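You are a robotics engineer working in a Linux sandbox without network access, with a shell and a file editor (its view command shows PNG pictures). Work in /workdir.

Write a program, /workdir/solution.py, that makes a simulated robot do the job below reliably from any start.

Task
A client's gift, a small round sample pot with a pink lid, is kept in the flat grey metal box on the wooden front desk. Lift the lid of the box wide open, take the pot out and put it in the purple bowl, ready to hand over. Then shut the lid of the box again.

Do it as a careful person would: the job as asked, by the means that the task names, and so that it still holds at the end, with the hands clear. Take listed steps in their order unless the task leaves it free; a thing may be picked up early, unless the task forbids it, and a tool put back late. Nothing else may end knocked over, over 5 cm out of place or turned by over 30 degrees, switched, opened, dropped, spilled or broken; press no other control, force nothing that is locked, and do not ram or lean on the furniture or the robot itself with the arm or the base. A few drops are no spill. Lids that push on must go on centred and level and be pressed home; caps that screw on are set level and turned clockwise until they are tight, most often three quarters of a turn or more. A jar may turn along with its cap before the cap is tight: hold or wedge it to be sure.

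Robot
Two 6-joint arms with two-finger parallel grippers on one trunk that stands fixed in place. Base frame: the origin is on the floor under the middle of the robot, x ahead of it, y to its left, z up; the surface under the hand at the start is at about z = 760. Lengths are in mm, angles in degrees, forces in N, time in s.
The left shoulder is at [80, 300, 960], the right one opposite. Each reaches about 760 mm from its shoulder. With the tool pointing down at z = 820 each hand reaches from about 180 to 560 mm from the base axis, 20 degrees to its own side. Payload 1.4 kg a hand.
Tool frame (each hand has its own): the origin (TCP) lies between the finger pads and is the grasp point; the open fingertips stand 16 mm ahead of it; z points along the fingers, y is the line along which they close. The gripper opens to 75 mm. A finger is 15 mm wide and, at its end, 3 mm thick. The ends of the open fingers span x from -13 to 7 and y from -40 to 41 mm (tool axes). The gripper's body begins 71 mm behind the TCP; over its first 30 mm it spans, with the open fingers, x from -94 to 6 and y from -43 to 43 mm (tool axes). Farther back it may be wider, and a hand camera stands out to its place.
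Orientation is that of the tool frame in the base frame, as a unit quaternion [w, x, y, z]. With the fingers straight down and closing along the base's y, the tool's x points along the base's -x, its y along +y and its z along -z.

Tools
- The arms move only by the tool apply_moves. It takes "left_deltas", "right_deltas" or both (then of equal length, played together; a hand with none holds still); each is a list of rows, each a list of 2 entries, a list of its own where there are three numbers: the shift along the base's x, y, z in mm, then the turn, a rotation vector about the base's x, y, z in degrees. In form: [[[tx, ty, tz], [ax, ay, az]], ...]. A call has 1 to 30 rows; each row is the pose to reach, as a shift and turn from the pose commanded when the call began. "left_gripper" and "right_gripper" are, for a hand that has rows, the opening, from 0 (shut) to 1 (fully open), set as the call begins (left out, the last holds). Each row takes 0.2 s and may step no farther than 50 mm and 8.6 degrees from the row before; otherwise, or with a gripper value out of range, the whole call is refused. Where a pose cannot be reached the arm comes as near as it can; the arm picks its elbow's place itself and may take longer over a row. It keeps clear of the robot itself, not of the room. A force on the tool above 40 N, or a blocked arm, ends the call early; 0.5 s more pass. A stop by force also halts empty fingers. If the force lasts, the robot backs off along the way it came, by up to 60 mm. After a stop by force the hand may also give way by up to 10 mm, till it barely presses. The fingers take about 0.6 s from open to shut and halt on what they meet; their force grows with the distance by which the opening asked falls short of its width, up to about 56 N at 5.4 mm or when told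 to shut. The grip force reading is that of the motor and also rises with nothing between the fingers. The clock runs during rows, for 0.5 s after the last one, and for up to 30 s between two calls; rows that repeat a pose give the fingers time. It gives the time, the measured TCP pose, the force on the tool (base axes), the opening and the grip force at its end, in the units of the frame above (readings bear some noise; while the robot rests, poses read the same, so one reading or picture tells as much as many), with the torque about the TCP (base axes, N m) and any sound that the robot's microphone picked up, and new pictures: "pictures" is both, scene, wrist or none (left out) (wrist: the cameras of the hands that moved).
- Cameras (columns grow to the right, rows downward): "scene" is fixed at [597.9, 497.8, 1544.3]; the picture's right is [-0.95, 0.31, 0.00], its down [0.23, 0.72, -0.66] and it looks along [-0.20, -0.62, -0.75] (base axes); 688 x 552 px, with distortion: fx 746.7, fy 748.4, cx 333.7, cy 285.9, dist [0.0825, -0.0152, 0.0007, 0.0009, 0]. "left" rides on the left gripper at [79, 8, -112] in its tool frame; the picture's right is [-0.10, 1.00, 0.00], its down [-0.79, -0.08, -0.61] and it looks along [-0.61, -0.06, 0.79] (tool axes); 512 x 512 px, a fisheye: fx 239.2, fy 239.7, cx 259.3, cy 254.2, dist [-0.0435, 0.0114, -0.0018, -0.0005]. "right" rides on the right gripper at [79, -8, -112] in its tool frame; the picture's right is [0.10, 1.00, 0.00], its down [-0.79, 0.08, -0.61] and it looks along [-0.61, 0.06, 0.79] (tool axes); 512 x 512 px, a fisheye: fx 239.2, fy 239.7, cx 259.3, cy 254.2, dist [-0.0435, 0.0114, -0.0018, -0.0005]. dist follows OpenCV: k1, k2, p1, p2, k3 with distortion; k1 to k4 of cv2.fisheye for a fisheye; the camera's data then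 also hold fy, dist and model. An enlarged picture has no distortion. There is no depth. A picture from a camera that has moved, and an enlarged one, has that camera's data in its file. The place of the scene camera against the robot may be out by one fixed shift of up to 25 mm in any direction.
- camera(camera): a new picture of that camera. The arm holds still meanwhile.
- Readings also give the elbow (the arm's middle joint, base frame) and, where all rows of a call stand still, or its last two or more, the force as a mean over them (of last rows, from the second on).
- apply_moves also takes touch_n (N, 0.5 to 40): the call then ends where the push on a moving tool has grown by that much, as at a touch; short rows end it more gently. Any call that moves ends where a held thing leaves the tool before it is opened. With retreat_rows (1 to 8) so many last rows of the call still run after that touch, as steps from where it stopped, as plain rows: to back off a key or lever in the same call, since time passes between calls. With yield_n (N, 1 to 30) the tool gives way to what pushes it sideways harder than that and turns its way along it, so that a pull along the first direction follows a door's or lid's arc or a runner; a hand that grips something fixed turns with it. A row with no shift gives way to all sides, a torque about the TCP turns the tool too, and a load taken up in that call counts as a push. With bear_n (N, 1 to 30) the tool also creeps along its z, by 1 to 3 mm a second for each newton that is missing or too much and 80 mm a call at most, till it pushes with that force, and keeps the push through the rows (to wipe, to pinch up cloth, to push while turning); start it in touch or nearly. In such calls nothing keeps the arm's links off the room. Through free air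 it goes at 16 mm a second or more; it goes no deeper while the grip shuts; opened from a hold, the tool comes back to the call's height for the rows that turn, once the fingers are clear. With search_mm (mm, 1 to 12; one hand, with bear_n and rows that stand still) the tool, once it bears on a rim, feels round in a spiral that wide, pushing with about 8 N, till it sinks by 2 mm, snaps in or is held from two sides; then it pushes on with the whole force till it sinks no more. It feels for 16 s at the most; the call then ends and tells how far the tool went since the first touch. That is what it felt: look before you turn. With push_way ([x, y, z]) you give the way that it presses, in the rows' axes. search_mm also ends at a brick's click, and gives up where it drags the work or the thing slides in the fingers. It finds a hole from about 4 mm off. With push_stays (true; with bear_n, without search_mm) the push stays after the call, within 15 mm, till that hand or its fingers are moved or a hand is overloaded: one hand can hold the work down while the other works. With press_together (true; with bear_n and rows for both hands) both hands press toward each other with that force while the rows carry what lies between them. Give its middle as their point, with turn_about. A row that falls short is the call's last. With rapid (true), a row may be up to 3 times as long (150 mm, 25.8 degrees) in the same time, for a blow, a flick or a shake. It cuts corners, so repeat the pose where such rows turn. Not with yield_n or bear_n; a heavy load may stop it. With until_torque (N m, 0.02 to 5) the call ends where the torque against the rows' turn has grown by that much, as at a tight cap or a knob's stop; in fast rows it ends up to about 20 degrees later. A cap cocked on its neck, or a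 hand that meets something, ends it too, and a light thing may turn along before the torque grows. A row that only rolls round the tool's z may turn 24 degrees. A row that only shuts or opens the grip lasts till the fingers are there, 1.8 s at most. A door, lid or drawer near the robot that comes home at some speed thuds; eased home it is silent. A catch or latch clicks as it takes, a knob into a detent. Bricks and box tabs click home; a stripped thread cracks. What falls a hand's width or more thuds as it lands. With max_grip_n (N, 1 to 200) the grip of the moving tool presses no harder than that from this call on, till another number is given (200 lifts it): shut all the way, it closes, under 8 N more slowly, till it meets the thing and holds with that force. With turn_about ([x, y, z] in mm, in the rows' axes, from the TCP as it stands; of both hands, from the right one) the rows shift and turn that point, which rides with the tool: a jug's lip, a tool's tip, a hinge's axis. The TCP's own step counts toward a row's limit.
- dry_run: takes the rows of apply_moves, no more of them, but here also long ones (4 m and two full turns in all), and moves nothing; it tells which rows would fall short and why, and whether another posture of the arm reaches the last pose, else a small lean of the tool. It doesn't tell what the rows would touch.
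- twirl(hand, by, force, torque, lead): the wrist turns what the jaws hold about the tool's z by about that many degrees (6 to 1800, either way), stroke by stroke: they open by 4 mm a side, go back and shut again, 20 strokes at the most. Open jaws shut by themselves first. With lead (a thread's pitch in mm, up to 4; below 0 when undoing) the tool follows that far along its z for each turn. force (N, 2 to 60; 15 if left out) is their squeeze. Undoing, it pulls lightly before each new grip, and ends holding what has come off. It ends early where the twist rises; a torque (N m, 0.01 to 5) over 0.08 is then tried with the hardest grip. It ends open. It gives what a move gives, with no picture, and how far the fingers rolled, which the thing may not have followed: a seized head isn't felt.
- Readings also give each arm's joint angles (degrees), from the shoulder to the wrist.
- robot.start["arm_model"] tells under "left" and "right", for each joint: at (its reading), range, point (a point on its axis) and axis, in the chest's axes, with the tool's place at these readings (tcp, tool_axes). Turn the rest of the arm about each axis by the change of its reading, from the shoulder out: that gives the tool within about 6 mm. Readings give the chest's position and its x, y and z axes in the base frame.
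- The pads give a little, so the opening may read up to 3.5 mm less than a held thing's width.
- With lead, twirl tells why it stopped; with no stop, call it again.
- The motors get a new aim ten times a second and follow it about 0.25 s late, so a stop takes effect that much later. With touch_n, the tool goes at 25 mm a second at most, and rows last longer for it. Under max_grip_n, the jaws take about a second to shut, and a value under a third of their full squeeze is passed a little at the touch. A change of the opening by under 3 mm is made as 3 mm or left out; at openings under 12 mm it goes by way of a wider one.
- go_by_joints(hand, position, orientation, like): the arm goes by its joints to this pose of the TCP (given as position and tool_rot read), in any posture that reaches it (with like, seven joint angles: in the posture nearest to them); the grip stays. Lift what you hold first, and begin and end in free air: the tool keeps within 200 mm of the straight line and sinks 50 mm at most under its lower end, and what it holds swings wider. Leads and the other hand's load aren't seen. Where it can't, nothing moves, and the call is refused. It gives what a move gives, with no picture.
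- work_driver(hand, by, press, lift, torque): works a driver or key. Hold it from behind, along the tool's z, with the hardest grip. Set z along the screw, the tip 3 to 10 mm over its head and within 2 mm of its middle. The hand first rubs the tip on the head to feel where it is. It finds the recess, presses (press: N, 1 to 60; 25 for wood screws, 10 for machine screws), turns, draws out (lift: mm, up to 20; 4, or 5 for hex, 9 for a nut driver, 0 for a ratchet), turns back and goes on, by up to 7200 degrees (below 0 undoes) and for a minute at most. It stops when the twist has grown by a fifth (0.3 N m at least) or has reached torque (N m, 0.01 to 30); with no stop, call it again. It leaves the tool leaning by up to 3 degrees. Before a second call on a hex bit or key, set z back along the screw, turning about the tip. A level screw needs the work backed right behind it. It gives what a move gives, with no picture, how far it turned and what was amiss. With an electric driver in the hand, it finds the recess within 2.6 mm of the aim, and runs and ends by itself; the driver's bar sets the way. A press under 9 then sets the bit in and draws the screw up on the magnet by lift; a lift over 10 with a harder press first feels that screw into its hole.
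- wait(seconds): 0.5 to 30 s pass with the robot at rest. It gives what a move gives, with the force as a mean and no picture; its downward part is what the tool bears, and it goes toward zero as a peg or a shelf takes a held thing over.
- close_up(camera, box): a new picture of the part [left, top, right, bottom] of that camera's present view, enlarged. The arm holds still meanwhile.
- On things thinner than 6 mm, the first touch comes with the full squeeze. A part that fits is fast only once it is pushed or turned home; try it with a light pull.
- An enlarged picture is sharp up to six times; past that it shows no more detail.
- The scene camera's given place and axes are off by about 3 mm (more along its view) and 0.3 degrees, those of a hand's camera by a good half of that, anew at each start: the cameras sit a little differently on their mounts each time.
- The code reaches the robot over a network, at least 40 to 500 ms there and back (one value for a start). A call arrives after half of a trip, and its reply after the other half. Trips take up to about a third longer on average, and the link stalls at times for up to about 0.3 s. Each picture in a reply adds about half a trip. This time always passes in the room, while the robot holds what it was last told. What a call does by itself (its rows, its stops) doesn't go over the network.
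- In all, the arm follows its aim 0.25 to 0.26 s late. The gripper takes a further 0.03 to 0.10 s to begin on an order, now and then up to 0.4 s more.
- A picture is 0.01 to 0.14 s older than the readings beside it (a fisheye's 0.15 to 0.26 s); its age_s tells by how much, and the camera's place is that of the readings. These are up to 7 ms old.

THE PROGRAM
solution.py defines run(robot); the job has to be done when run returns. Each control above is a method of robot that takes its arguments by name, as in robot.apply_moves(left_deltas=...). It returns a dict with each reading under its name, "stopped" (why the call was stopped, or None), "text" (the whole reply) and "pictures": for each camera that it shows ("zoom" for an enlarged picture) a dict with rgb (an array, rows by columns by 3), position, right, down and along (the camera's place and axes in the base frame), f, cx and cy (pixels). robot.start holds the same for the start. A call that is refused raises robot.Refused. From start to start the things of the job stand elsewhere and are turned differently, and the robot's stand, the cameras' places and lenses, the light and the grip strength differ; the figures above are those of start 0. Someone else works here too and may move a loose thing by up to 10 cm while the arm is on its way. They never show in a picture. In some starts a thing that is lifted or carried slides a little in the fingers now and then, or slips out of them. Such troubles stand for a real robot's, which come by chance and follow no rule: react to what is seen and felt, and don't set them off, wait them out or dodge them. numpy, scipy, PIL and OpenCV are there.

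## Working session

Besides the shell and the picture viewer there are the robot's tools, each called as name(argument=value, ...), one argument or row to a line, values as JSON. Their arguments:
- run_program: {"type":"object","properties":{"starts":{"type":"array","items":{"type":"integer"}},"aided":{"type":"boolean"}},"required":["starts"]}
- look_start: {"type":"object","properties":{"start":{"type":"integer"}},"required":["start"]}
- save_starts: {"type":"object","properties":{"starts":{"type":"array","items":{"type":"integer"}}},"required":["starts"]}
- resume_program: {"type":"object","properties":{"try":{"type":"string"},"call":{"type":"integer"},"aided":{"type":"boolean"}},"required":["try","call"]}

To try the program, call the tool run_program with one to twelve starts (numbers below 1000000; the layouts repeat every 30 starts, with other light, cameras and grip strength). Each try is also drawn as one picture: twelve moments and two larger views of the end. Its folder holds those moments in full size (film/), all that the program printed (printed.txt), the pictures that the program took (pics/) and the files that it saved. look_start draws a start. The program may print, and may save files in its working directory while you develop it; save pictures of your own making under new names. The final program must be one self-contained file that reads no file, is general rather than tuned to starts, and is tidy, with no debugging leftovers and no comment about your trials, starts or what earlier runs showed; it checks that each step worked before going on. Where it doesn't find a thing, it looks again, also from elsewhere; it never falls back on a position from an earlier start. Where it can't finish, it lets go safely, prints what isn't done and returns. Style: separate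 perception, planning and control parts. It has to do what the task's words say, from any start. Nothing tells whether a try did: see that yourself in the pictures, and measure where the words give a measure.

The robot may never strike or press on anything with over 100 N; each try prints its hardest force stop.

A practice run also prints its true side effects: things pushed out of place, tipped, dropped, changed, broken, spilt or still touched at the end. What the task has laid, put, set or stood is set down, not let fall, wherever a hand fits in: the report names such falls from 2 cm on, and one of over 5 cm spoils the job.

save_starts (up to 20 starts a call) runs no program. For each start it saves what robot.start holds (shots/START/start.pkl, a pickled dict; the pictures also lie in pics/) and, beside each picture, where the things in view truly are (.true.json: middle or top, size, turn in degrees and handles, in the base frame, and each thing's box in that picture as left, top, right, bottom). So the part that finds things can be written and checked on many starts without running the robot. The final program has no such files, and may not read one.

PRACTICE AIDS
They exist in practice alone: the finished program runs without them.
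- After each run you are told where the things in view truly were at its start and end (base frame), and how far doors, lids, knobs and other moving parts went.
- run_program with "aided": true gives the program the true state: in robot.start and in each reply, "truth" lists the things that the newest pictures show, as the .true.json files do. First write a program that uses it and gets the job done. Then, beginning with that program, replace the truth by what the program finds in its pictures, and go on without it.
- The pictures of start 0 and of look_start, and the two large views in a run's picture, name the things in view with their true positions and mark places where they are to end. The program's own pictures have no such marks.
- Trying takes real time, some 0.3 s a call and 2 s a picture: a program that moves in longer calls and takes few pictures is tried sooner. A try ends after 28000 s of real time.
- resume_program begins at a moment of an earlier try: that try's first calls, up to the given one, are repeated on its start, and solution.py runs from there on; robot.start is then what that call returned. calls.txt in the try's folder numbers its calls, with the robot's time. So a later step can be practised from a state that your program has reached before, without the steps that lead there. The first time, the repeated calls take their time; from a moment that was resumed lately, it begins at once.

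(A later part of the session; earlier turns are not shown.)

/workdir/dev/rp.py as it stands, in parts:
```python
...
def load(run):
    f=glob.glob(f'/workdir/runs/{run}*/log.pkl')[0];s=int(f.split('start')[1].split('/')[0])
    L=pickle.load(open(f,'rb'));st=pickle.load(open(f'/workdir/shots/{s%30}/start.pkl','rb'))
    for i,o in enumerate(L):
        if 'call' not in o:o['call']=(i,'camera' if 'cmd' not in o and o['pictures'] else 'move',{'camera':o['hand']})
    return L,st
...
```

```bash
cd /workdir && cat src/35_things.py src/40_survey.py src/60_arm.py
```

```text
# ----------------------------------------------------------------------------
# Perception: the pot and the bowl
# ----------------------------------------------------------------------------
# Pot frame: origin in the middle, z toward the lid. Bowl frame: origin on the desk under the middle.

POT_RADIUS, POT_HALF_HEIGHT, POT_LID_HEIGHT = 15.5, 9.5, 8.0
BOWL_RADIUS, BOWL_HEIGHT, BOWL_FLOOR = 50.5, 55.5, 5.0


def hoop(height, radius):
    """A closed, level circle, anticlockwise from above."""
    points = circle([0, 0, height], [1, 0, 0], [0, 1, 0], radius, 36)
    return np.vstack([points, points[:1]])


POT_TOP = hoop(POT_HALF_HEIGHT - 0.5, POT_RADIUS - 0.3)
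POT_LID = np.vstack([hoop(POT_HALF_HEIGHT, POT_RADIUS - 1.0), hoop(POT_HALF_HEIGHT - 1.0, POT_RADIUS),
                     hoop(POT_HALF_HEIGHT - POT_LID_HEIGHT, POT_RADIUS)])
POT_BODY = np.vstack([hoop(POT_HALF_HEIGHT - POT_LID_HEIGHT, POT_RADIUS - 0.5),
                      hoop(-POT_HALF_HEIGHT, POT_RADIUS - 0.5)])
BOWL_RIM = hoop(BOWL_HEIGHT, BOWL_RADIUS)
BOWL = np.vstack([BOWL_RIM, hoop(30.0, 43.0), hoop(12.0, 34.0), hoop(0.5, 24.0)])


def pot_shape(eye, coarseness):
    edges, spacing = Edges(), 1.0 * coarseness
    lid, body = outline(POT_LID, eye, spacing), outline(POT_BODY, eye, 1.5 * spacing)
    if eye[2] > POT_HALF_HEIGHT - POT_LID_HEIGHT:
        edges.add(*lid, PINK_INSIDE)
        edges.add(*body, STEP, ~in_line_with(POT_LID * [1.1, 1.1, 1] + [0, 0, -0.5], eye, body[0], 9.0))
        points, tangents, near = near_side(POT_TOP, eye, 2 * spacing)
        edges.add(points, tangents, STEP, near)
    else:
        edges.add(*lid, PINK_INSIDE, ~in_line_with(POT_BODY * [1.06, 1.06, 1], eye, lid[0]))
        edges.add(*body, STEP)
    return edges


def bowl_shape(eye, coarseness):
    edges = Edges()
    edges.add(*outline(BOWL, eye, 3.0 * coarseness), PINK_INSIDE)
    points, tangents = resample(BOWL_RIM, 5.0 * coarseness)
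    edges.add(points, tangents, STEP, in_line_with(BOWL, eye, points + [0, 0, 1], 9.0))
    return edges


def pinkness(view, camera, points):
    """How much pinker than the wood or the grey metal these points of the room look."""
    uv = view.project(camera.inverse()(points))
    shown = view.shows(uv)
    return np.median(sample(view.red - view.yellow, uv)[shown]) if shown.any() else 0.0


def pot_spots(view, camera, corners, height):
    """Places on a level plane that may be the pot: small, pink or pale, and round."""
    feature = 0.25 * view.light + 0.7 * view.red - view.yellow
    return spots(view, camera, feature, corners, height, POT_RADIUS, 4)


def along_sight(camera, point, across, along, tilt):
    """The covariance of a pose that is known better across the line of sight than along it."""
    sight = unit(point - camera.p)
    spread = np.diag([across ** 2] * 3 + [tilt ** 2] * 3)
    spread[:3, :3] += along ** 2 * np.outer(sight, sight)
    return spread


def fit_pot(view, camera, top):
    """The pot in an enlarged picture, with its upper side near `top`, however it lies; or None."""
    spread = along_sight(camera, top, 4.0, 18.0, 12.0)
    upright = [(np.eye(3), POT_HALF_HEIGHT - 2)]
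    tumbled = [(turn([180, 0, 0]), 3.0)] + [(turn([0, 0, a]) @ turn([0, 90, 0]), 3.0) for a in range(0, 360, 45)]
    found = []
    for ways, tries in ((upright, 3), (tumbled, 1)):
        found += [match_thing(view, camera, pot_shape, Pose(top - drop * UP, R), spread, tries) for R, drop in ways]
        pot, best = max(found, key=lambda f: f[1].score)
        if best.share > 0.7:
            break
    return pot if best.share > 0.6 and -8 < pot.p[2] - DESK_Z < 95 else None


def follow_pot(view, camera, pot):
    """The pot in an enlarged picture, near a pose at which it was seen before; or None."""
    pot, found = match_thing(view, camera, pot_shape, pot, along_sight(camera, pot.p, 4.0, 5.0, 6.0), 3)
    return pot if found.share > 0.6 else None


def find_bowl(view, camera):
    """The pose of the bowl in a picture, or None."""
    corners = [[250, -520], [750, 420]]
    spread = np.diag(np.array([10, 10, 7, 1.5, 1.5, 1]) ** 2)
    feature = np.clip(view.red - view.yellow, -1, 1) + 0.15 * view.light
    found = [match_thing(view, camera, bowl_shape, Pose([x, y, DESK_Z]), spread)
             for x, y, _ in spots(view, camera, feature, corners, DESK_Z + 45, BOWL_RADIUS, 3)]
    found = [(bowl, fit) for bowl, fit in found if fit.share > 0.55 and abs(bowl.p[2] - DESK_Z) < 25]
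    return max(found, key=lambda f: f[1].score)[0] if found else None


# ----------------------------------------------------------------------------
# Perception: where the box and the hands truly are
# ----------------------------------------------------------------------------

class Survey:
    """A Kalman filter over the box's pose and the errors of both arms' readings.

    An arm's error is one offset for each joint, and a rest that holds only near the last look."""

    OFFSET_SPREAD = np.array([0.8, 1.2, 1.2, 2.0, 2.0, 2.5])
    REST_SPREAD = np.array([4.0, 4.0, 4.0, 0.9, 0.9, 0.9])
    LOOK_SPREAD = np.array([0.7, 0.7, 0.7, 0.25, 0.25, 0.25])
    REST_RANGE = 350.0
    SLIDE = (30.0, 4.0)

    def __init__(self, chains):
        self.chains = chains
        self.box = Pose()
        self.offsets = {hand: slice(6 + 12 * i, 12 + 12 * i) for i, hand in enumerate(chains)}
        self.rests = {hand: slice(12 + 12 * i, 18 + 12 * i) for i, hand in enumerate(chains)}
        self.last_look = {hand: chain.tool for hand, chain in chains.items()}
        self.errors = np.zeros(6 + 12 * len(chains))
        self.cov = np.diag(np.r_[np.zeros(6), np.tile(np.r_[self.OFFSET_SPREAD, self.REST_SPREAD], len(chains))] ** 2)

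    def place_box(self, box, shift, yaw):
        """Starts afresh with the box within about `shift` and `yaw` of a pose."""
        self.box = box
        self.cov[:6] = self.cov[:, :6] = 0
        self.cov[:6, :6] = np.diag(np.array([shift, shift, 2.0, 0.1, 0.1, yaw]) ** 2)

    def doubt_box(self, shift, yaw):
        """Allows for the box having slid on the desk."""
        self.cov[:6, :6] += np.diag(np.array([shift, shift, 0, 0, 0, yaw]) ** 2)

    def _kept(self, hand, pose):
        step = self.last_look[hand].step_to(pose) * [1, 1, 1, 3, 3, 3]
        return np.exp(-np.linalg.norm(step) / self.REST_RANGE)

    def tool(self, hand, joints):
        """The best guess of the tool's true pose at these joint readings."""
        pose = self.chains[hand].pose(joints + self.errors[self.offsets[hand]])
        return pose.moved(self._kept(hand, pose) * self.errors[self.rests[hand]])

    def joints(self, hand, pose, near):
        """The joint readings at which the tool truly has this pose, and the miss in mm."""
        rest = self._kept(hand, pose) * self.errors[self.rests[hand]]
        return self.chains[hand].solve(pose.moved(-rest), near, self.errors[self.offsets[hand]])

    def expect(self, hand, joints, mount):
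        """The camera's expected pose in the box frame, and how it changes with the state."""
        rests = self.rests[hand]
        pose, jacobian = self.chains[hand].place(joints + self.errors[self.offsets[hand]])
        kept = self._kept(hand, pose)
        self.last_look[hand] = pose
        self.errors[rests] *= kept
        self.cov[rests] *= kept
        self.cov[:, rests] *= kept
        self.cov[rests, rests] += np.diag((1 - kept ** 2) * self.REST_SPREAD ** 2)
        camera = pose.moved(self.errors[rests]) * mount
        slopes = np.zeros((6, len(self.errors)))
        slopes[:, :6] = -lever(camera.p - self.box.p)
        slopes[:, rests] = lever(camera.p - pose.p)
        slopes[:, self.offsets[hand]] = slopes[:, rests] @ jacobian
        return self.box.inverse() * camera, np.kron(np.eye(2), self.box.R.T) @ slopes

    def spread(self, slopes, shift=0.0, yaw=0.0):
        """The covariance of what `expect` gave, should the box also have slid by `shift` and `yaw`."""
        slid = slopes[:, :6] * [shift, shift, 0, 0, 0, yaw]
        return slopes @ self.cov @ slopes.T + slid @ slid.T + np.diag(self.LOOK_SPREAD ** 2)

    def learn(self, slopes, step, left_over):
        """Takes in that the camera was `step` from where expected, with covariance `left_over`."""
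        spread = self.spread(slopes)
        gain = self.cov @ slopes.T @ np.linalg.inv(spread)
        self.errors += gain @ step
        self.cov -= gain @ (spread - left_over) @ gain.T
        self.box = self.box.moved(self.errors[:6])
        self.errors[:6] = 0

    def sight_box(self, hand, joints, view, angle, unsure=0.0):
        """Learns from a picture of the box whose lid is open by `angle`, give or take `unsure`.

        Gives the lid's angle, or None if the box isn't seen."""
        guess, slopes = self.expect(hand, joints, view.mount)
        if unsure:
            angle = lid_angle(view, guess, max(angle - unsure, 1), angle + unsure)
        found = match(view, box_shape(angle), guess.moved, self.spread(slopes))
        slid = match(view, box_shape(angle), guess.moved, self.spread(slopes, *self.SLIDE), tries=3)
        if slid.score > found.score + 0.025 and slid.share > found.share:
            self.doubt_box(*self.SLIDE)
            found = slid
        if found.share < 0.5:
            return None
        self.learn(slopes, found.step, found.cov)
        return angle


# ----------------------------------------------------------------------------
# Control: one arm
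# ----------------------------------------------------------------------------

class Arm:
    """Moves one hand to true poses, making up for the give and the friction of its joints."""

    STIFFNESS = np.array([80, 80, 80, 10, 10, 10.0])          # N m for each radian
    FRICTION = np.array([0.15, 0.4, 0.3, 0.3, 0.2, 0.2])      # degrees by which a joint trails

    def __init__(self, robot, hand, survey):
        self.robot, self.hand, self.survey = robot, hand, survey
        self.chain = survey.chains[hand]
        self._take(robot.start)
        self.command = self.read
        self.aim = self.joints
        self.trim = np.zeros(6)

    def _take(self, reply):
        w, x, y, z = reply[self.hand + "_tool_rot"]
        self.read = Pose(reply[self.hand + "_position"], Rotation.from_quat([x, y, z, w]).as_matrix())
        self.joints, _ = self.chain.solve(self.read, np.array(reply[self.hand + "_joint angles"])[self.chain.used])
        self.gap = reply[self.hand + "_finger_gap"]
        self.reply = reply

    @property
    def pose(self):
        return self.survey.tool(self.hand, self.joints)

    def reaches(self, pose, margin=3.0):
        joints, miss = self.survey.joints(self.hand, pose, self.joints)
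        return miss < 1.0 and np.all(joints > self.chain.low + margin) and np.all(joints < self.chain.high - margin)

    def _give(self, joints, force, at):
        """How far the joints yield when the tool pushes with `force` at its point `at`."""
        tool, jacobian = self.chain.place(joints)
        torques = np.degrees(jacobian[:3].T @ force) + jacobian[3:].T @ np.cross(tool.R @ at, force)
        return np.degrees(torques / 1000 / self.STIFFNESS)

    def move(self, poses, force=(0, 0, 0), at=FINGERTIP, free=True, gap=None, pace=35.0, **options):
        """Goes through the poses, `pace` mm a row, pushing with `force`; gives why it was stopped, or None."""
        commands, before = [], self.joints
        for pose in poses:
            self.aim, _ = self.survey.joints(self.hand, pose, before)
            extra = self._give(self.aim, np.asarray(force, float), np.asarray(at, float))
            if free:
                extra += self.FRICTION * np.clip((self.aim - before) / 0.2, -1, 1)
            commands.append(self.chain.pose(np.clip(self.aim + self.trim + extra, self.chain.low, self.chain.high)))
            before = self.aim
        if gap is not None:
            options[self.hand + "_gripper"] = float(np.clip(gap / FULL_GAP, 0, 1))
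        return self._send(commands, pace, options)

    def _send(self, commands, pace, options):
        rows, last = [], self.command
        for command in commands:
            step = last.step_to(command)
            count = int(max(np.linalg.norm(step[:3]), 5 * np.linalg.norm(step[3:])) / pace) + 1
            rows += [last.moved(step * (i + 1) / count) for i in range(count)]
            last = command
        for first in range(0, len(rows), 30):
            batch = rows[first:first + 30]
            deltas = [self.command.step_to(row).reshape(2, 3).tolist() for row in batch]
            self._take(self.robot.apply_moves(**{self.hand + "_deltas": deltas}, **options))
            self.command = self.read if self.reply["stopped"] else batch[-1]
            if self.reply["stopped"]:
                break
        return self.reply["stopped"]

    def correct(self, share=0.7):
        """Learns from how far the last move fell short."""
        self.trim = np.clip(self.trim + share * np.clip(self.aim - self.joints, -1.5, 1.5), -3, 3)

    def settle(self, pose, tolerance, tries=4, **options):
        """Goes to a pose, and closes in till the fingertips are within the tolerance."""
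        for _ in range(tries):
            stopped = self.move([pose], **options)
            if stopped:
                return False
            if np.linalg.norm(self.pose(FINGERTIP) - pose(FINGERTIP)) < tolerance:
                return True
            self.correct()
        return False

    def look(self):
        """A picture from the hand's camera, once the arm is at rest."""
        self._take(self.robot.wait(seconds=0.5))
        picture = self.robot.camera(camera=self.hand)["pictures"][self.hand]
        return View(picture, self.read, self.gap)
```

```bash
cd /workdir && cat dev/lib2.py dev/e15.py dev/mk.sh dev/env.py dev/rp.py dev/t1.py dev/show.py
```

```text
import pickle
np.set_printoptions(precision=1,suppress=True,linewidth=200)
LOG=[]
class Spy:
    def __init__(s,robot):s.r=robot;s.start=robot.start;s.last=robot.start;s.Refused=robot.Refused;s.n=0;s.tag=''
    def __getattr__(s,k):
        f=getattr(s.r,k)
        def g(**a):
            o=f(**a);s.n+=1
            s.last=dict(s.last,**o);s.last['call']=(s.n,k,{x:y for x,y in a.items() if 'deltas' not in x});s.last['tag']=s.tag
            LOG.append(s.last)
            if o.get('stopped'):print('   STOP',s.n,o['stopped'])
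            for l in o['text'].split('\n'):
                if 'thud' in l or 'click' in l or 'sound' in l:print('   SOUND',s.n,l[:150])
            return o
        return g
def truth(o,name):
    for x in o.get('truth',[]):
        if x['name']==name:return x
def lidinfo(robot,A,tag):
    t=truth(robot.last,'cash box lid')
    if t:print('  ',robot.n,tag,'LID',t['now'],t['pivot'],t['handles'][0],'gap',A.gap,'F',robot.last[A.hand+'_wrist_force'])
    return t
def locate(arm,survey,angle=0,scan=None):
    v=arm.look();g,H=survey.expect(arm.hand,arm.joints,v.mount);C=survey.spread(H)
    if scan:angle=lid_angle(v,g,*scan)[0]
    sh=box_shape(angle)
    m=refine_camera(v,sh,search_camera(v,sh,g,C),g,C)
    step=g.step_to(m.camera);t=(g*v.mount.inverse()).step_to(m.camera*v.mount.inverse())
    print('   locate',arm.robot.n,arm.hand[0],angle,t,'maha %.1f'%np.sqrt(step@np.linalg.solve(C,step)),'q %.2f'%m.share)
    survey.learn(H,step,m.cov)
    return angle
TAB=np.array([-87.5,0,60.5]);PIN=np.array([0,0,12.5])
def hold(Rr,S):
    R=tool_axes(42,90,90);tip=np.array([0,3,16])
    def at(y,z):return S.box*tool_pose([-60,y,z],R,tip)
    Rr.move([Pose([400,-280,980],tool_axes(10,20)),at(-165,150)],gap=0)
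    Rr.settle(at(-150,100),3,2);locate(Rr,S)
    Rr.settle(at(-137,72),2,3);locate(Rr,S)
    Rr.settle(at(-126,65),1,5)
    out=[]
    for D in (0,4,9,14,20):
        Rr.move([at(-124.5,58)]*2,force=[0,3+.1*D,-D],at=tip,pace=8,free=False)
        P=(S.box.inverse()*Rr.pose)(tip);out.append(P[1:])
        if P[2]<40:break
    print('   hold',np.array(out).T)
    return at
def pinch_tab(L,S,y,pitch):
    grasp=tool_pose(TAB+[0,y,0],tool_axes(pitch,0,90),PIN)
    L.move([S.box*grasp.shifted([-35,0,72])],gap=52)
    L.settle(S.box*grasp.shifted([-25,0,-4]),3,2);locate(L,S)
    L.settle(S.box*grasp.shifted([-12,0,0]),1.5,4);locate(L,S)
    L.settle(S.box*grasp.shifted([-9,0,0]),1,4,gap=19)
    for dx in (-4,0,1):
        L.move([S.box*grasp.shifted([dx,0,0])]);L.correct(.4)
    L.move([S.box*grasp.shifted([1,0,0])]*3,gap=0)
    print('   tool in box',grasp.step_to(S.box.inverse()*L.pose),L.gap)
def setup(robot):
    robot=Spy(robot)
    S=Survey({h:Chain(robot.start,h) for h in('left','right')})
    return robot,S,Arm(robot,'left',S),Arm(robot,'right',S)
def save():pickle.dump(LOG,open('log.pkl','wb'))
def blob(phi):
    pts=np.array([[-92,57],[-92,64.5],[-83,53.5],[-80.5,53.5],[-81,76.4],[-76,80],[-70,82]])-TAB[[0,2]]
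    c,s=np.cos(np.radians(phi)),np.sin(np.radians(phi));n=-pts[:,0]*s+pts[:,1]*c
    return n.min(),n.max()
def pitch_at(th):return np.interp(th,[0,20,45,60,105],[67,68,72,72,58])
def deep(theta,y=-10,s=22,n=None):
    pitch=pitch_at(theta);R=tool_axes(pitch,0,90);lo,hi=blob(theta-90+pitch)
    n=(lo+hi)/2 if n is None else lo+n
    up=R[:,1]*np.sign(R[2,1])
    return Pose(lid_pose(theta)(TAB+[0,y,0])+n*up+(s-16)*R[:,2],R)
def lift(th):return lid_pose(th).R@[0,0,3.3*np.cos(np.radians(th+12))]
def run(robot):
    robot,S,L,Rr=setup(robot)
    try:
        lid=truth(robot.start,'cash box lid');S.place_box(Pose(np.array(lid['pivot'])-HINGE),5,1)
        L.move([Pose([380,300,1000],tool_axes(0)),Pose([400,110,1040],tool_axes(20))]);locate(L,S)
        L.move([S.box*tool_pose([-160,60,200],tool_axes(35))]);locate(L,S)
        at=hold(Rr,S);y=-10
        pinch_tab(L,S,y,67)
        held=L.pose;L.trim=L.trim*0
        for f in (4,6,8,10,12,14,16,18,20,22,25):
            L.move([held]*2,force=[-0.3*f,0,f],at=PIN,pace=8,free=False)
            up=L.pose(PIN)[2]-held(PIN)[2]
            if up>8 or L.gap<3:break
        print('   f',f,'up %.1f'%up,L.gap);lidinfo(robot,L,'pop')
        if L.gap<3 or up<8:return
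        for th in (12,18,24):
            L.move([S.box*tool_pose(lid_pose(th)(TAB+[0,y,0]),tool_axes(67,0,90),PIN)],force=lift(th),pace=12);L.correct()
        lidinfo(robot,L,'pinched')
        Rr.move([at(-128,60),at(-130,76),at(-115,70)],pace=12);Rr.settle(at(-103,60),2,3,pace=12)
        Rr.move([at(-103,62)],force=[0,1,2.5])
        L.move([L.pose]*3,gap=40,force=lift(24)/2)
        Rr.settle(at(-103,66),2,3,force=[0,2,3.5])
        P=L.pose;L.move([P.shifted(-25*P.R[:,2])]*2,gap=75)
        Rr.settle(at(-103,66),2,3,force=[0,2,3.5]);th=locate(L,S,scan=(10,35));lidinfo(robot,L,'propped')
        L.settle(S.box*deep(th,y,s=-5),3,3,pace=10)
        L.settle(S.box*deep(th,y),2,3,pace=10)
        L.move([S.box*deep(th+1,y)]*2,gap=38)
        L.move([S.box*deep(th+2,y)]*6,gap=0,max_grip_n=10,force=lift(24));lidinfo(robot,L,'gripped')
        for th in (32,40):
            L.move([S.box*deep(th)],pace=12,force=lift(th));L.correct()
        lidinfo(robot,L,th)
        Rr.move([at(-103,66),at(-150,105),S.box*tool_pose([-100,-220,200],tool_axes(30,60,45))])
        for th in (48,56,64,72,80,88,96,103):
            L.move([S.box*deep(th)],pace=12,force=lift(th));L.correct()
            if th in(64,103) or L.gap<3:lidinfo(robot,L,th)
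            if L.gap<3:return
        L.move([L.pose]*3,gap=30)
        P=L.pose;L.move([P.shifted(-70*P.R[:,2])],pace=15);S.doubt_box(3,1);locate(L,S,105)
        L.move([S.box*tool_pose([-20,20,230],tool_axes(25,0,0))],gap=75);locate(L,S,105)
        L.move([S.box*tool_pose([-10,20,160],tool_axes(20,0,0))]);locate(L,S,105)
        L.move([S.box*tool_pose([-80,120,260],tool_axes(25,0,0)),Pose([380,330,1000],tool_axes(0))])
        Rr.move([S.box*tool_pose([-60,-150,220],tool_axes(20,25,0))],gap=60);locate(Rr,S,105)
        for z in (170,110,80):
            Rr.move([S.box*tool_pose([-25,15,z],tool_axes(48,42,0))],gap=60);locate(Rr,S,105)
            robot.close_up(camera='right',box=[160,20,360,220] if z>100 else [180,100,340,260])
        for t in robot.last['truth']:
            if 'pot' in t['name'] or 'five' in t['name'] or t['name'] in('cash box','card reader') or ('sugar' in t['name'] and t['centre'][2]<810):print('  ',t['name'],t['centre'],t.get('size'),t.get('tilt'),t.get('axis'))
        Rr.move([S.box*tool_pose([-25,15,150],tool_axes(48,42,0)),S.box*tool_pose([-60,-220,160],tool_axes(25,25,0))]);locate(Rr,S,105)
        L.move([S.box*tool_pose([-80,120,260],tool_axes(25,0,0)),S.box*deep(105,s=-50)],gap=36);locate(L,S,105)
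        L.settle(S.box*deep(105,s=-15),2,3)
        L.settle(S.box*deep(105,s=20),2,3,pace=12)
        L.move([S.box*deep(105,s=20)]*6,gap=0,max_grip_n=10);lidinfo(robot,L,'regripped')
        for th in (97,88,80,72,64,56,48,40,32,24,17,12):
            L.move([S.box*deep(th)],pace=12,force=lift(th));L.correct()
            if th in(64,12) or L.gap<3:lidinfo(robot,L,th)
            if L.gap<3:return
        L.move([S.box*deep(10,n=20)]*2,gap=40,force=lift(10));L.correct();lidinfo(robot,L,'open')
        L.settle(S.box*deep(4,n=20,s=14),1.5,4,force=lift(4),pace=8);lidinfo(robot,L,'low')
        L.settle(S.box*deep(4,n=20,s=3),1.5,3,force=lift(4),pace=5);lidinfo(robot,L,'out')
        L.move([S.box*deep(4,n=20,s=3).shifted([0,0,-12])],force=lift(4)/2,pace=4);lidinfo(robot,L,'down')
        L.move([S.box*deep(4,n=20,s=-25).shifted([0,0,-12])],pace=10);L.look();lidinfo(robot,L,'clear')
        R=tool_axes(40,0,90)
        L.move([S.box*tool_pose([-110,-10,120],tool_axes(60,0,90),FINGERTIP),S.box*tool_pose([-64,-10,100],R,FINGERTIP)],gap=0,max_grip_n=200)
        L.settle(S.box*tool_pose([-64,-10,92],R,FINGERTIP),2,3)
        for f in (0,4,8,12,16,20,25):
            L.move([S.box*tool_pose([-64,-10,84],R,FINGERTIP)]*2,force=[0,0,-f],pace=8,free=False);t=lidinfo(robot,L,'press %d %s'%(f,(S.box.inverse()*L.pose)(FINGERTIP)))
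            if t['now']<.1 and f>4:break
        L.move([L.pose,S.box*tool_pose([-64,-10,120],R,FINGERTIP),S.box*tool_pose([-160,60,200],tool_axes(35))]);locate(L,S)
    finally:save()
#!/bin/bash
cd /workdir; cat src/[0-6]*.py dev/lib2.py dev/$1.py > solution.py; python3 -m py_compile solution.py && echo ok
import sys,glob,pickle,time,json;sys.path.insert(0,'/workdir/dev')
exec(''.join(open(f).read() for f in sorted(glob.glob('/workdir/src/[0-6]*.py'))))
np.set_printoptions(precision=1,suppress=True,linewidth=200)
from mont import mont
def rd(o,h='left'):
    q=o[h+'_tool_rot'];return Pose(o[h+'_position'],Rotation.from_quat([*q[1:],q[0]]).as_matrix())
def boxpts(x,y,z):return np.array([[a,b,c] for a in x for b in y for c in z],float)
def cyl(c0,c1,r,n=12):
    d=unit(np.subtract(c1,c0));u=unit(np.cross(d,[.3,.5,.8]));v=np.cross(d,u)
    return np.vstack([circle(c0,u,v,r,n),circle(c1,u,v,r,n)])
def hand_parts(gap,side=1):
    P=[]
    for s in(-1,1):
        for part in FINGER_PARTS:P.append((part+[0,gap/2,0])*[1,s,1])
    P.append(boxpts((-94,8),(-46,46),(-66,-92)))
    P.append(cyl([-44.5,0,-85],[-44.5,0,-165],31))
    P.append(cyl([-15,0,-135],[70,8*side,-120],6))
    P.append(boxpts((70,102),(8*side-13,8*side+13),(-104,-134)))
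    P.append(cyl([-44.5,0,-165],[-44.5,0,-215],38))
    return P
# replay a logged run through the survey
from env import *
def draw(view,edges,cam,sc=2):
    im=cv2.resize((255*(view.rgb[...,::-1]/255.)**.75).astype(np.uint8),None,fx=sc,fy=sc,interpolation=cv2.INTER_CUBIC)
    uv=view.project(cam.inverse()(edges.points));ok=view.shows(uv)
    for u,k,o in zip(uv,edges.kinds,ok):
        if o: cv2.circle(im,tuple(int(v) for v in (u+.5)*sc),1,[(255,255,0),(0,0,255),(255,0,255),(0,255,0),(0,255,255)][k],-1)
    return im
def T(o,name):
    for x in o.get('truth',[]):
        if x['name']==name:return x
def load(run):
    f=glob.glob(f'/workdir/runs/{run}*/log.pkl')[0];s=int(f.split('start')[1].split('/')[0])
    L=pickle.load(open(f,'rb'));st=pickle.load(open(f'/workdir/shots/{s%30}/start.pkl','rb'))
    for i,o in enumerate(L):
        if 'call' not in o:o['call']=(i,'camera' if 'cmd' not in o and o['pictures'] else 'move',{'camera':o['hand']})
    return L,st
def looks(L,chains):
    for o in L:
        if o['call'][1]!='camera':continue
        h=o['call'][2]['camera']
        if h=='scene':continue
        c=chains[h];q,_=c.solve(rd(o,h),np.array(o[h+'_joint angles'])[c.used])
        yield o,h,q,View(o['pictures'][h],rd(o,h),o[h+'_finger_gap'])
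if __name__=='__main__':
    L,st=load(sys.argv[1]);S=Survey({h:Chain(st,h) for h in('left','right')});ims=[];lab=[]
    S.place_box(Pose(np.array(T(L[0],'cash box lid')['pivot'])-HINGE),5,1)
    for o,h,q,v in looks(L,S.chains):
        t=T(o,'cash box lid');ang=t['now'] if t['now']>1 else 0
        if ang:S.doubt_box(1.5,.5)
        g,H=S.expect(h,q,v.mount);C=S.spread(H);sh=box_shape(ang);t0=time.time()
        m=refine_camera(v,sh,search_camera(v,sh,g,C),g,C);step=g.step_to(m.camera);t1=time.time()-t0
        print(o['call'][0],h,ang,'step',(g*v.mount.inverse()).step_to(m.camera*v.mount.inverse()),'maha %.1f q %.2f t %.2f'%(np.sqrt(step@np.linalg.solve(C,step)),m.share,t1),S.box.p,rotvec_of(S.box.R)[2].round(1),lid_angle(v,m.camera,1,110))
        S.learn(H,step,m.cov)
        if ang:ims.append(draw(v,sh(m.camera.p,1),m.camera)[:720,:900]);lab.append(o['call'][0])
    print(S.errors[6:].reshape(-1,6))
    mont([ims[i] for i in(1,2,5,7,8,10)],'/workdir/dev/m1.png',3,0.6,[lab[i] for i in(1,2,5,7,8,10)])
from rp import *
ims=[];lab=[]
for run in sys.argv[1:]:
    L,st=load(run);S=Survey({h:Chain(st,h) for h in('left','right')});first=True
    for o,h,q,v in looks(L,S.chains):
        t=T(o,'cash box lid');ang=t['now'] if t['now']>1 else 0;t0=time.time()
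        if first:
            b,m=search_desk(v,S.tool(h,q)*v.mount,0);print('desk',b.p,rotvec_of(b.R),'%.2f %.2f t %.1f'%(m.share,m.score,time.time()-t0));S.place_box(b,25,6);first=False
        if ang:S.doubt_box(1.5,.5)
        a=S.sight_box(h,q,v,ang);cam=S.tool(h,q)*v.mount;off=S.box(HINGE)-t['pivot']
        bw=find_bowl(v,cam);tb=T(o,'mask bowl')
        print(o['call'][0],h,a,'box off',off,'bowl',None if bw is None else bw.p-off-np.array(tb['centre'])+[0,0,28] if tb else 'ghost')
        if bw is not None and h=='right':ims.append(draw(v,bowl_shape(bw.inverse()(cam.p),1),bw.inverse()*cam,1));lab.append(o['call'][0])
        if ang>100:
            sp=pot_spots(v,cam,S.box([[-90,-130,0],[90,130,0]]),812);tp=T(o,'sample pot of cream')
            if tp:print('      spots',[s-off-tp['centre'] for s in sp])
            nxt=L[o['call'][0]]
            if nxt['call'][1]=='close_up' and sp:
                z=View(nxt['pictures']['zoom'],rd(o,h),o[h+'_finger_gap'],1 if nxt['pictures']['zoom']['f']<700 else 2);t0=time.time()
                pot=fit_pot(z,S.tool(h,q)*z.mount,sp[0])
                if pot is not None:
                    print('      pot',pot.p-off-tp['centre'],pot.R[:,2]*10,'t %.1f'%(time.time()-t0));c=pot.inverse()*S.tool(h,q)*z.mount
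                    im=draw(z,pot_shape(c.p,1),c,4);u=(z.project(c.inverse().p)*4).astype(int);ims.append(im[max(u[1]-200,0):u[1]+200,max(u[0]-200,0):u[0]+200]);lab.append('z')
mont(ims,'/workdir/dev/m1.png',4,.75,lab)
import sys,glob,os
sys.path.insert(0,'/workdir/dev')
from mont import *
run=sorted(glob.glob('/workdir/runs/%03d_*'%int(sys.argv[1])))[0]
pat=sys.argv[2].split(',');cols=int(sys.argv[3]);sc=float(sys.argv[4])
f=sorted(set(x for p in pat for x in glob.glob(run+'/pics/'+p+'.png')))
if len(sys.argv)>5: f=f[int(sys.argv[5]):]
if len(sys.argv)>6: f=f[:int(sys.argv[6])]
mont(f,'/workdir/dev/m1.png',cols,sc,[os.path.basename(x)[:-4] for x in f]);print(len(f))
```

```bash
cd /workdir && ls runs/019_start2 runs/019_start2/pics | head -90 && cat dev/mont.py && python3 - <<'E'
import pickle
L=pickle.load(open('/workdir/runs/019_start2/log.pkl','rb'))
for o in L:
    if o['call'][1]=='close_up':
        print(o['call'],[ (k,v) for k,v in o['pictures']['zoom'].items() if k!='rgb'],o['pictures']['zoom']['rgb'].shape)
        last=o
for t in last['truth']:print(t)
print(last['text'])
E
```

```text
runs/019_start2:
calls.txt
film
film.png
log.pkl
pics
printed.txt
solution.py

runs/019_start2/pics:
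000_left.json
000_left.png
000_right.json
000_right.png
000_scene.json
000_scene.png
003_left.json
003_left.png
007_left.json
007_left.png
012_right.json
012_right.png
016_right.json
016_right.png
031_left.json
031_left.png
036_left.json
036_left.png
062_left.json
062_left.png
088_left.json
088_left.png
092_left.json
092_left.png
095_left.json
095_left.png
100_right.json
100_right.png
104_right.json
104_right.png
105_zoom.json
105_zoom.png
108_right.json
108_right.png
109_zoom.json
109_zoom.png
112_right.json
112_right.png
113_zoom.json
113_zoom.png
117_right.json
117_right.png
121_left.json
121_left.png
156_left.json
156_left.png
167_left.json
167_left.png
import sys,cv2,numpy as np
def mont(files,out,cols,scale=1.0,labels=None):
    ims=[]
    for i,f in enumerate(files):
        im=cv2.imread(f) if isinstance(f,str) else f
        if scale!=1: im=cv2.resize(im,None,fx=scale,fy=scale,interpolation=cv2.INTER_AREA if scale<1 else cv2.INTER_CUBIC)
        im=im.copy()
        if labels: cv2.putText(im,str(labels[i]),(5,20),0,0.7,(0,255,255),2)
        ims.append(im)
    h=max(i.shape[0] for i in ims); w=max(i.shape[1] for i in ims)
    rows=(len(ims)+cols-1)//cols
    M=np.zeros((rows*h,cols*w,3),np.uint8)
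    for i,im in enumerate(ims):
        M[(i//cols)*h:(i//cols)*h+im.shape[0],(i%cols)*w:(i%cols)*w+im.shape[1]]=im
    cv2.imwrite(out,M)
(87, 'close_up', {'camera': 'right', 'box': [160, 20, 360, 220]}) [('position', array([366.9,  38.2, 949.8])), ('right', array([-0.7253,  0.6785, -0.1165])), ('down', array([-0.0603,  0.1059,  0.9926])), ('along', array([ 0.6858,  0.7269, -0.0359])), ('f', 300.8), ('cx', 253.7), ('cy', 555.2), ('age_s', 0.196)] (512, 512, 3)
(91, 'close_up', {'camera': 'right', 'box': [160, 20, 360, 220]}) [('position', array([371.5,  44.2, 898.9])), ('right', array([-0.7219,  0.6808, -0.1234])), ('down', array([-0.0523,  0.1241,  0.9909])), ('along', array([ 0.6899,  0.7219, -0.054 ])), ('f', 300.8), ('cx', 253.7), ('cy', 555.2), ('age_s', 0.169)] (512, 512, 3)
(95, 'close_up', {'camera': 'right', 'box': [180, 100, 340, 260]}) [('position', array([371.9,  44.3, 868.2])), ('right', array([-0.7227,  0.6806, -0.1204])), ('down', array([-0.0479,  0.1246,  0.9911])), ('along', array([ 0.6895,  0.722 , -0.0575])), ('f', 607.3), ('cx', 253.4), ('cy', 494.5), ('age_s', 0.177)] (512, 512, 3)
{'name': 'cash box lid', 'centre': [611.0, 122.0, 894.0], 'handles': [[617.0, 122.0, 980.0]], 'moves': 'turns', 'axis': [0.0, 1.0, 0.0], 'pivot': [567.0, 122.0, 814.0], 'now': 105.0, 'shut_open': [0.0, 105.0]}
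{'name': 'sample pot of cream', 'centre': [462.0, 144.0, 805.0], 'size': [31.0, 31.0, 19.0], 'yaw': -173.0, 'tilt': 14, 'foot_top_z': [791.0, 819.0]}
{'name': 'mask bowl', 'centre': [406.0, -194.0, 788.0], 'size': [104.0, 101.0, 56.0], 'yaw': 27.0, 'tilt': 0, 'foot_top_z': [760.0, 816.0]}
{'name': 'card reader five key', 'centre': [485.0, 131.0, 803.0], 'handles': [[485.0, 131.0, 805.0]], 'moves': 'slides', 'axis': [0.11, -0.22, -0.97], 'now': -0.0, 'shut_open': [0.0, 2.0]}
{'name': 'card reader enter key', 'centre': [470.0, 163.0, 794.0], 'handles': [[470.0, 164.0, 796.0]], 'moves': 'slides', 'axis': [0.11, -0.22, -0.97], 'now': -0.0, 'shut_open': [0.0, 2.0]}
{'name': 'card reader cancel key', 'centre': [503.0, 163.0, 798.0], 'handles': [[503.0, 163.0, 800.0]], 'moves': 'slides', 'axis': [0.11, -0.22, -0.97], 'now': -0.0, 'shut_open': [0.0, 2.0]}
{'name': 'lid of the jar of sugar scrub', 'centre': [495.0, 207.0, 813.0], 'size': [67.0, 67.0, 16.0], 'yaw': -172.0, 'tilt': 1, 'foot_top_z': [804.0, 822.0]}
{'name': 'cash box', 'centre': [481.0, 122.0, 786.0], 'size': [250.0, 168.0, 53.0], 'yaw': -90.0, 'tilt': 0, 'foot_top_z': [760.0, 813.0]}
{'name': 'card reader', 'centre': [485.0, 90.0, 800.0], 'size': [80.0, 170.0, 53.0], 'yaw': 179.0, 'tilt': 7, 'foot_top_z': [767.0, 833.0]}
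{'name': 'jar of sugar scrub', 'centre': [495.0, 207.0, 790.0], 'size': [66.0, 66.0, 51.0], 'yaw': -172.0, 'tilt': 1, 'foot_top_z': [764.0, 816.0]}
{'name': 'tube of hand cream', 'centre': [470.0, 350.0, 825.0], 'size': [54.0, 38.0, 130.0], 'yaw': -100.0, 'tilt': 0, 'foot_top_z': [760.0, 890.0]}
{'name': 'body tape measure', 'centre': [366.0, 350.0, 768.0], 'size': [61.0, 54.0, 16.0], 'yaw': -180.0, 'tilt': 0, 'foot_top_z': [760.0, 776.0]}
{'name': 'tissue box', 'centre': [720.0, 320.0, 796.0], 'size': [232.0, 118.0, 72.0], 'yaw': -88.0, 'tilt': 0, 'foot_top_z': [760.0, 832.0]}
{'name': 'dust cloth', 'centre': [412.0, 548.0, 763.0], 'corners': [[496.0, 440.0, 764.0], [519.0, 636.0, 764.0], [322.0, 660.0, 763.0], [299.0, 464.0, 764.0]], 'top_z': 765.0, 'own_corners': [[322.0, 660.0, 763.0], [299.0, 464.0, 764.0], [496.0, 440.0, 764.0], [519.0, 636.0, 764.0]], 'lies_open': 1.0}
{'name': 'jar of night cream', 'centre': [696.0, 348.0, 1185.0], 'size': [66.0, 66.0, 51.0], 'yaw': -75.0, 'tilt': 0, 'foot_top_z': [1160.0, 1211.0]}
{'name': 'jar of sugar scrub', 'centre': [698.0, 267.0, 1185.0], 'size': [66.0, 66.0, 51.0], 'yaw': -74.0, 'tilt': 0, 'foot_top_z': [1160.0, 1211.0]}
2.54 times; it has an f, cx and cy of its own
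```

```bash
cd /workdir && python3 dev/show.py 19 '*left,*zoom,*right' 4 0.75 9 12
```

```text
12
```

View /workdir/dev/m1.png

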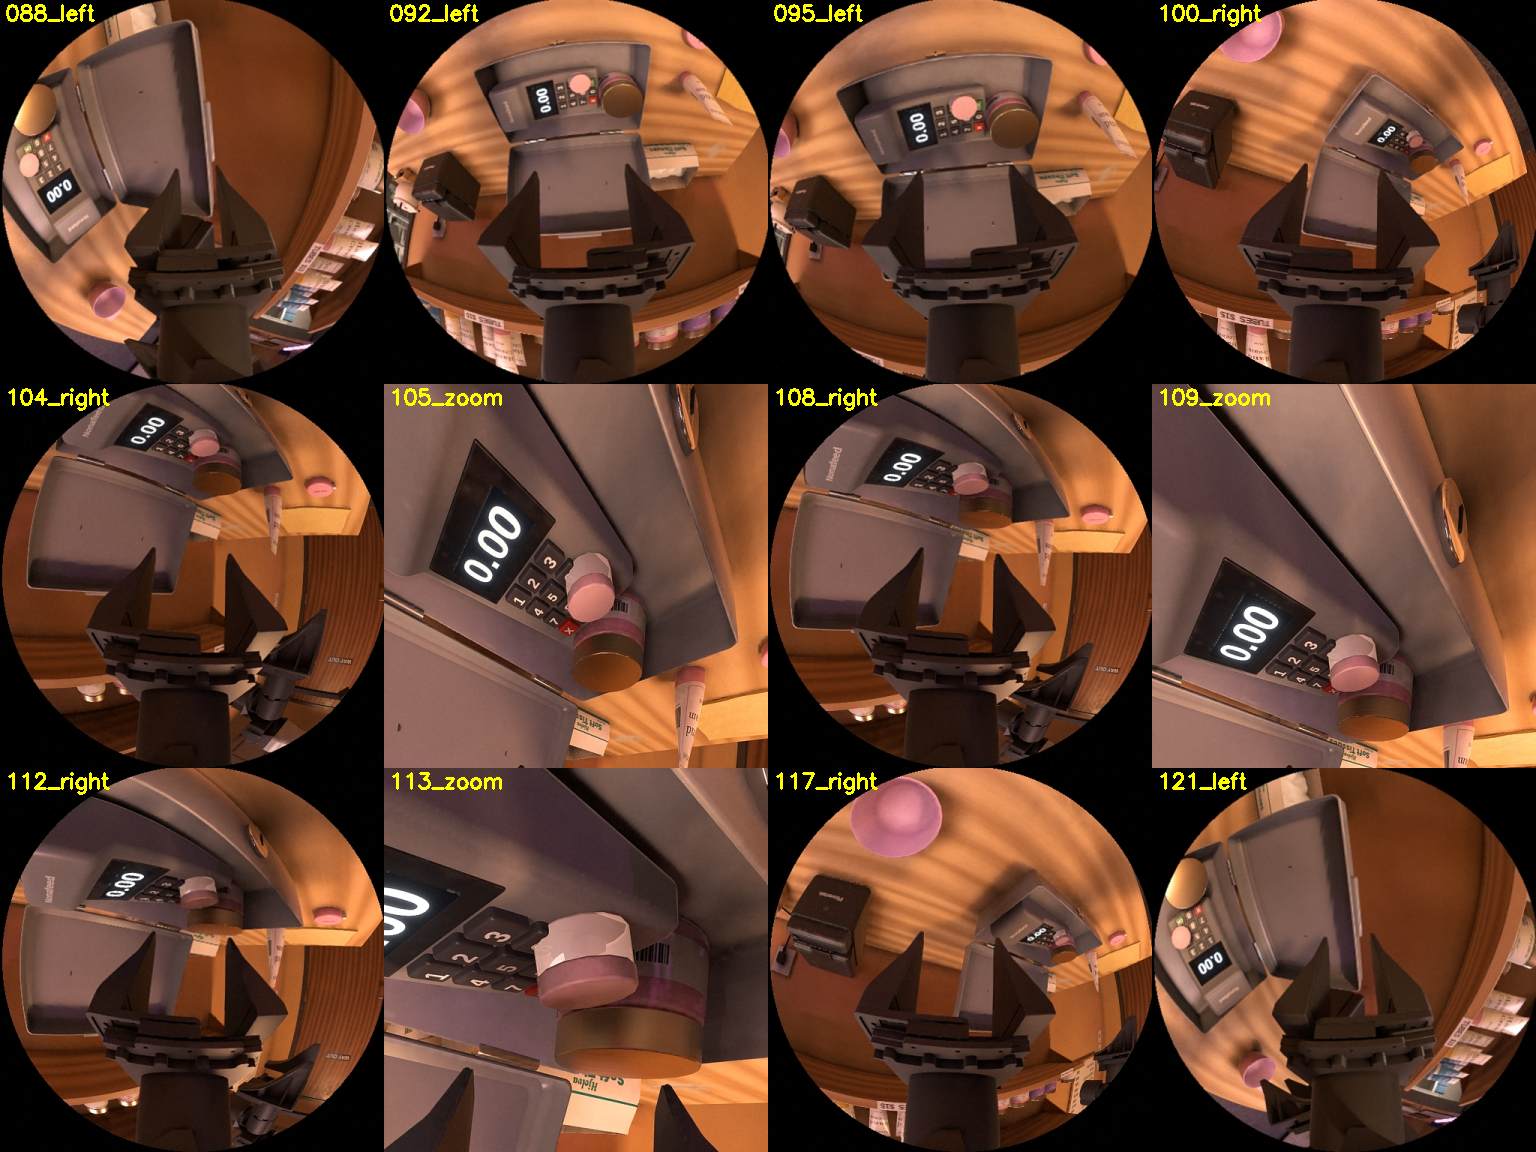

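```bash
cd /workdir && grep -h STOP runs/*/printed.txt | sed 's/STOP [0-9]* //' | sort | uniq -c; grep -h SOUND runs/*/printed.txt | sed 's/SOUND [0-9]* //' | sort | uniq -c; cut -c1-170 runs/018_start0/printed.txt | head -60; python3 - <<'E'
import pickle
L=pickle.load(open('/workdir/runs/019_start2/log.pkl','rb'))
print([k for k in L[-1] if k not in('truth','pictures')])
for o in L:
    if o.get('stopped'):print(o['call'],repr(o['stopped']));print(o['text'][:600]);break
E
```

```text
      2    STOP stopped in row 2 (left hand): the held thing left the tool; the commanded pose is now the measured one
      1    stopped in row 1 (left hand): the held thing left the tool; the commanded pose is now the measured one
      2    stopped in row 2 (left hand): the held thing left the tool; the commanded pose is now the measured one
      2    heard: click
   locate 3 left tool step [ 2.9 -4.7  9.2 -1.5 -2.  -1. ] maha 1.1 q 0.72 box [581.5 121.  760. ] [0. 0. 0.]
   locate 6 left tool step [-6.1 -0.1 -0.1  0.4 -0.6 -0.1] maha 1.8 q 0.79 box [581.7 121.4 759.8] [0.  0.  0.1]
   locate 10 right tool step [ 0.9 -4.  -0.6 -0.5 -4.   3.5] maha 1.9 q 0.84 box [583.8 121.5 759.7] [-0.   0.  -0.3]
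   locate 15 right tool step [-1.1  0.3 -0.8  0.1  0.2 -0.2] maha 0.8 q 0.83 box [584.5 122.3 759.7] [ 0.   0.  -0.5]
   hold [[-125.5 -126.6 -127.4 -127.6 -128.1]
 [  64.4   56.3   54.6   53.    51.3]]
   locate 26 left tool step [-9.   3.3  1.   0.1  0.   0.8] maha 2.0 q 0.81 box [584.7 122.4 759.7] [ 0.   0.  -0.5]
   locate 32 left tool step [-0.4  0.2 -0.1 -0.   0.  -0.1] maha 0.3 q 0.81 box [586.8 121.7 759.1] [ 0.  -0.  -0.5]
   tool in box [ 0.3  0.7  1.   0.1 -0.3  0.5] 9.6
   f 4 up 0.7 9.6
   f 6 up 1.0 9.6
   f 8 up 1.6 9.4
   f 10 up 2.1 9.4
   f 12 up 37.2 7.6
   49 pinched LID 21.1 [666.0, 121.0, 814.0] [507.0, 122.0, 882.0] gap 7.6 F [-5.7, 0.0, -2.9]
   55 prop in LID 21.2 [666.0, 121.0, 814.0] [507.0, 122.0, 883.0] gap 7.6 F [-5.0, -0.5, -2.9]
   57 gap 40 LID 20.9 [667.0, 121.0, 814.0] [507.0, 122.0, 882.0] gap 39.6 F [-1.4, -0.7, 0.0]
   60 prop up LID 22.6 [666.0, 122.0, 814.0] [509.0, 122.0, 887.0] gap 39.6 F [-1.4, -0.4, -0.9]
   61 off LID 22.7 [666.0, 122.0, 814.0] [509.0, 122.0, 887.0] gap 74.6 F [1.7, -1.3, -2.4]
[ -60.2 -104.6   64.6]
   64 propped LID 22.5 [666.0, 122.0, 814.0] [509.0, 122.0, 886.0] gap 74.6 F [2.2, -1.5, -0.7]
   66 before LID 22.5 [666.0, 122.0, 814.0] [509.0, 123.0, 886.0] gap 74.6 F [1.8, -0.6, -2.1]
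   69 deep LID 22.5 [666.0, 122.0, 814.0] [509.0, 123.0, 886.0] gap 74.6 F [-2.5, 0.4, 1.1]
   70 gap 40 LID 22.5 [666.0, 122.0, 814.0] [509.0, 123.0, 886.0] gap 39.6 F [0.2, -1.2, -2.0]
   73 gripped LID 23.8 [666.0, 122.0, 814.0] [510.0, 123.0, 890.0] gap 27.6 F [0.0, -2.1, -0.5]
   74 32 LID 25.5 [667.0, 123.0, 814.0] [513.0, 124.0, 895.0] gap 27.4 F [-2.6, -0.3, -6.1]
   75 38 LID 34.1 [667.0, 124.0, 814.0] [527.0, 126.0, 916.0] gap 25.8 F [-2.4, -0.4, -5.8]
   77 48 LID 46.8 [667.0, 124.0, 814.0] [553.0, 125.0, 945.0] gap 22.4 F [-1.8, 0.2, -6.4]
   78 56 LID 53.6 [667.0, 124.0, 814.0] [569.0, 125.0, 957.0] gap 20.4 F [-2.9, 2.2, -2.4]
   79 64 LID 62.4 [667.0, 124.0, 814.0] [592.0, 125.0, 971.0] gap 17.2 F [-3.9, 0.9, -2.3]
   80 72 LID 71.1 [667.0, 124.0, 814.0] [616.0, 124.0, 980.0] gap 13.6 F [-4.7, 1.0, -1.7]
   81 80 LID 79.5 [667.0, 124.0, 814.0] [641.0, 124.0, 986.0] gap 12.4 F [-6.4, 2.4, -1.1]
   82 88 LID 87.3 [667.0, 124.0, 814.0] [665.0, 124.0, 988.0] gap 12.0 F [-8.4, 3.1, -1.5]
   83 96 LID 94.8 [667.0, 124.0, 814.0] [687.0, 123.0, 986.0] gap 11.8 F [-6.0, 1.9, -0.9]
   84 103 LID 104.3 [667.0, 124.0, 814.0] [715.0, 123.0, 981.0] gap 11.2 F [-7.5, 2.8, -1.5]
   87 let go LID 105.0 [667.0, 124.0, 814.0] [717.0, 123.0, 980.0] gap 30.2 F [-5.7, 2.2, -1.7]
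   90 back LID 105.0 [667.0, 124.0, 814.0] [717.0, 123.0, 980.0] gap 30.2 F [2.7, -0.3, -0.6]
['stopped', 'text', 'clock', 'left_position', 'left_tool_rot', 'left_wrist_force', 'left_wrist_torque', 'left_finger_gap', 'left_gripper_force', 'left_joint angles', 'left_elbow', 'right_position', 'right_tool_rot', 'right_wrist_force', 'right_wrist_torque', 'right_finger_gap', 'right_gripper_force', 'right_joint angles', 'right_elbow', 'chest position', 'chest axes', 'arm_model', "left joints allow a turn about the tool's z of", 'call', 'tag', 'left_mean force', 'right_mean force', 'taken', "right joints allow a turn about the tool's z of", 'stopped in row 2 (left hand)', '1.26 times; it has an f, cx and cy of its own', '2.54 times; it has an f, cx and cy of its own', 'stopped in row 1 (left hand)', 'heard']
(64, 'apply_moves', {}) 'stopped in row 2 (left hand): the held thing left the tool; the commanded pose is now the measured one'
clock: 72.4
left_position: [509.3, 112.0, 959.2]
left_tool_rot: [0.396, 0.589, 0.574, 0.409]
left_wrist_force: [0.4, -0.4, -0.9]
left_wrist_torque: [0.08, -0.22, 0.08]
left_finger_gap: 15.9
left_gripper_force: 9.4
left_joint angles: [38.4, 20.4, 0.0, 122.5, -27.2, 125.8, -76.0]
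left_elbow: [148.0, 230.0, 1207.9]
right_position: [388.9, -96.9, 961.4]
right_tool_rot: [0.176, -0.16, 0.95, 0.201]
right_wrist_force: [0.4, 0.6, 0.2]
right_wrist_torque: [-0.01, 0.03, -0.02]
right_finger_gap: 0.0
right_gripper_force: 32.1
right_joint angles: [23.5, 10.7, 0.0, 100.2, 42.8, 72.9, 8.4]
right_elbow: [122.
```

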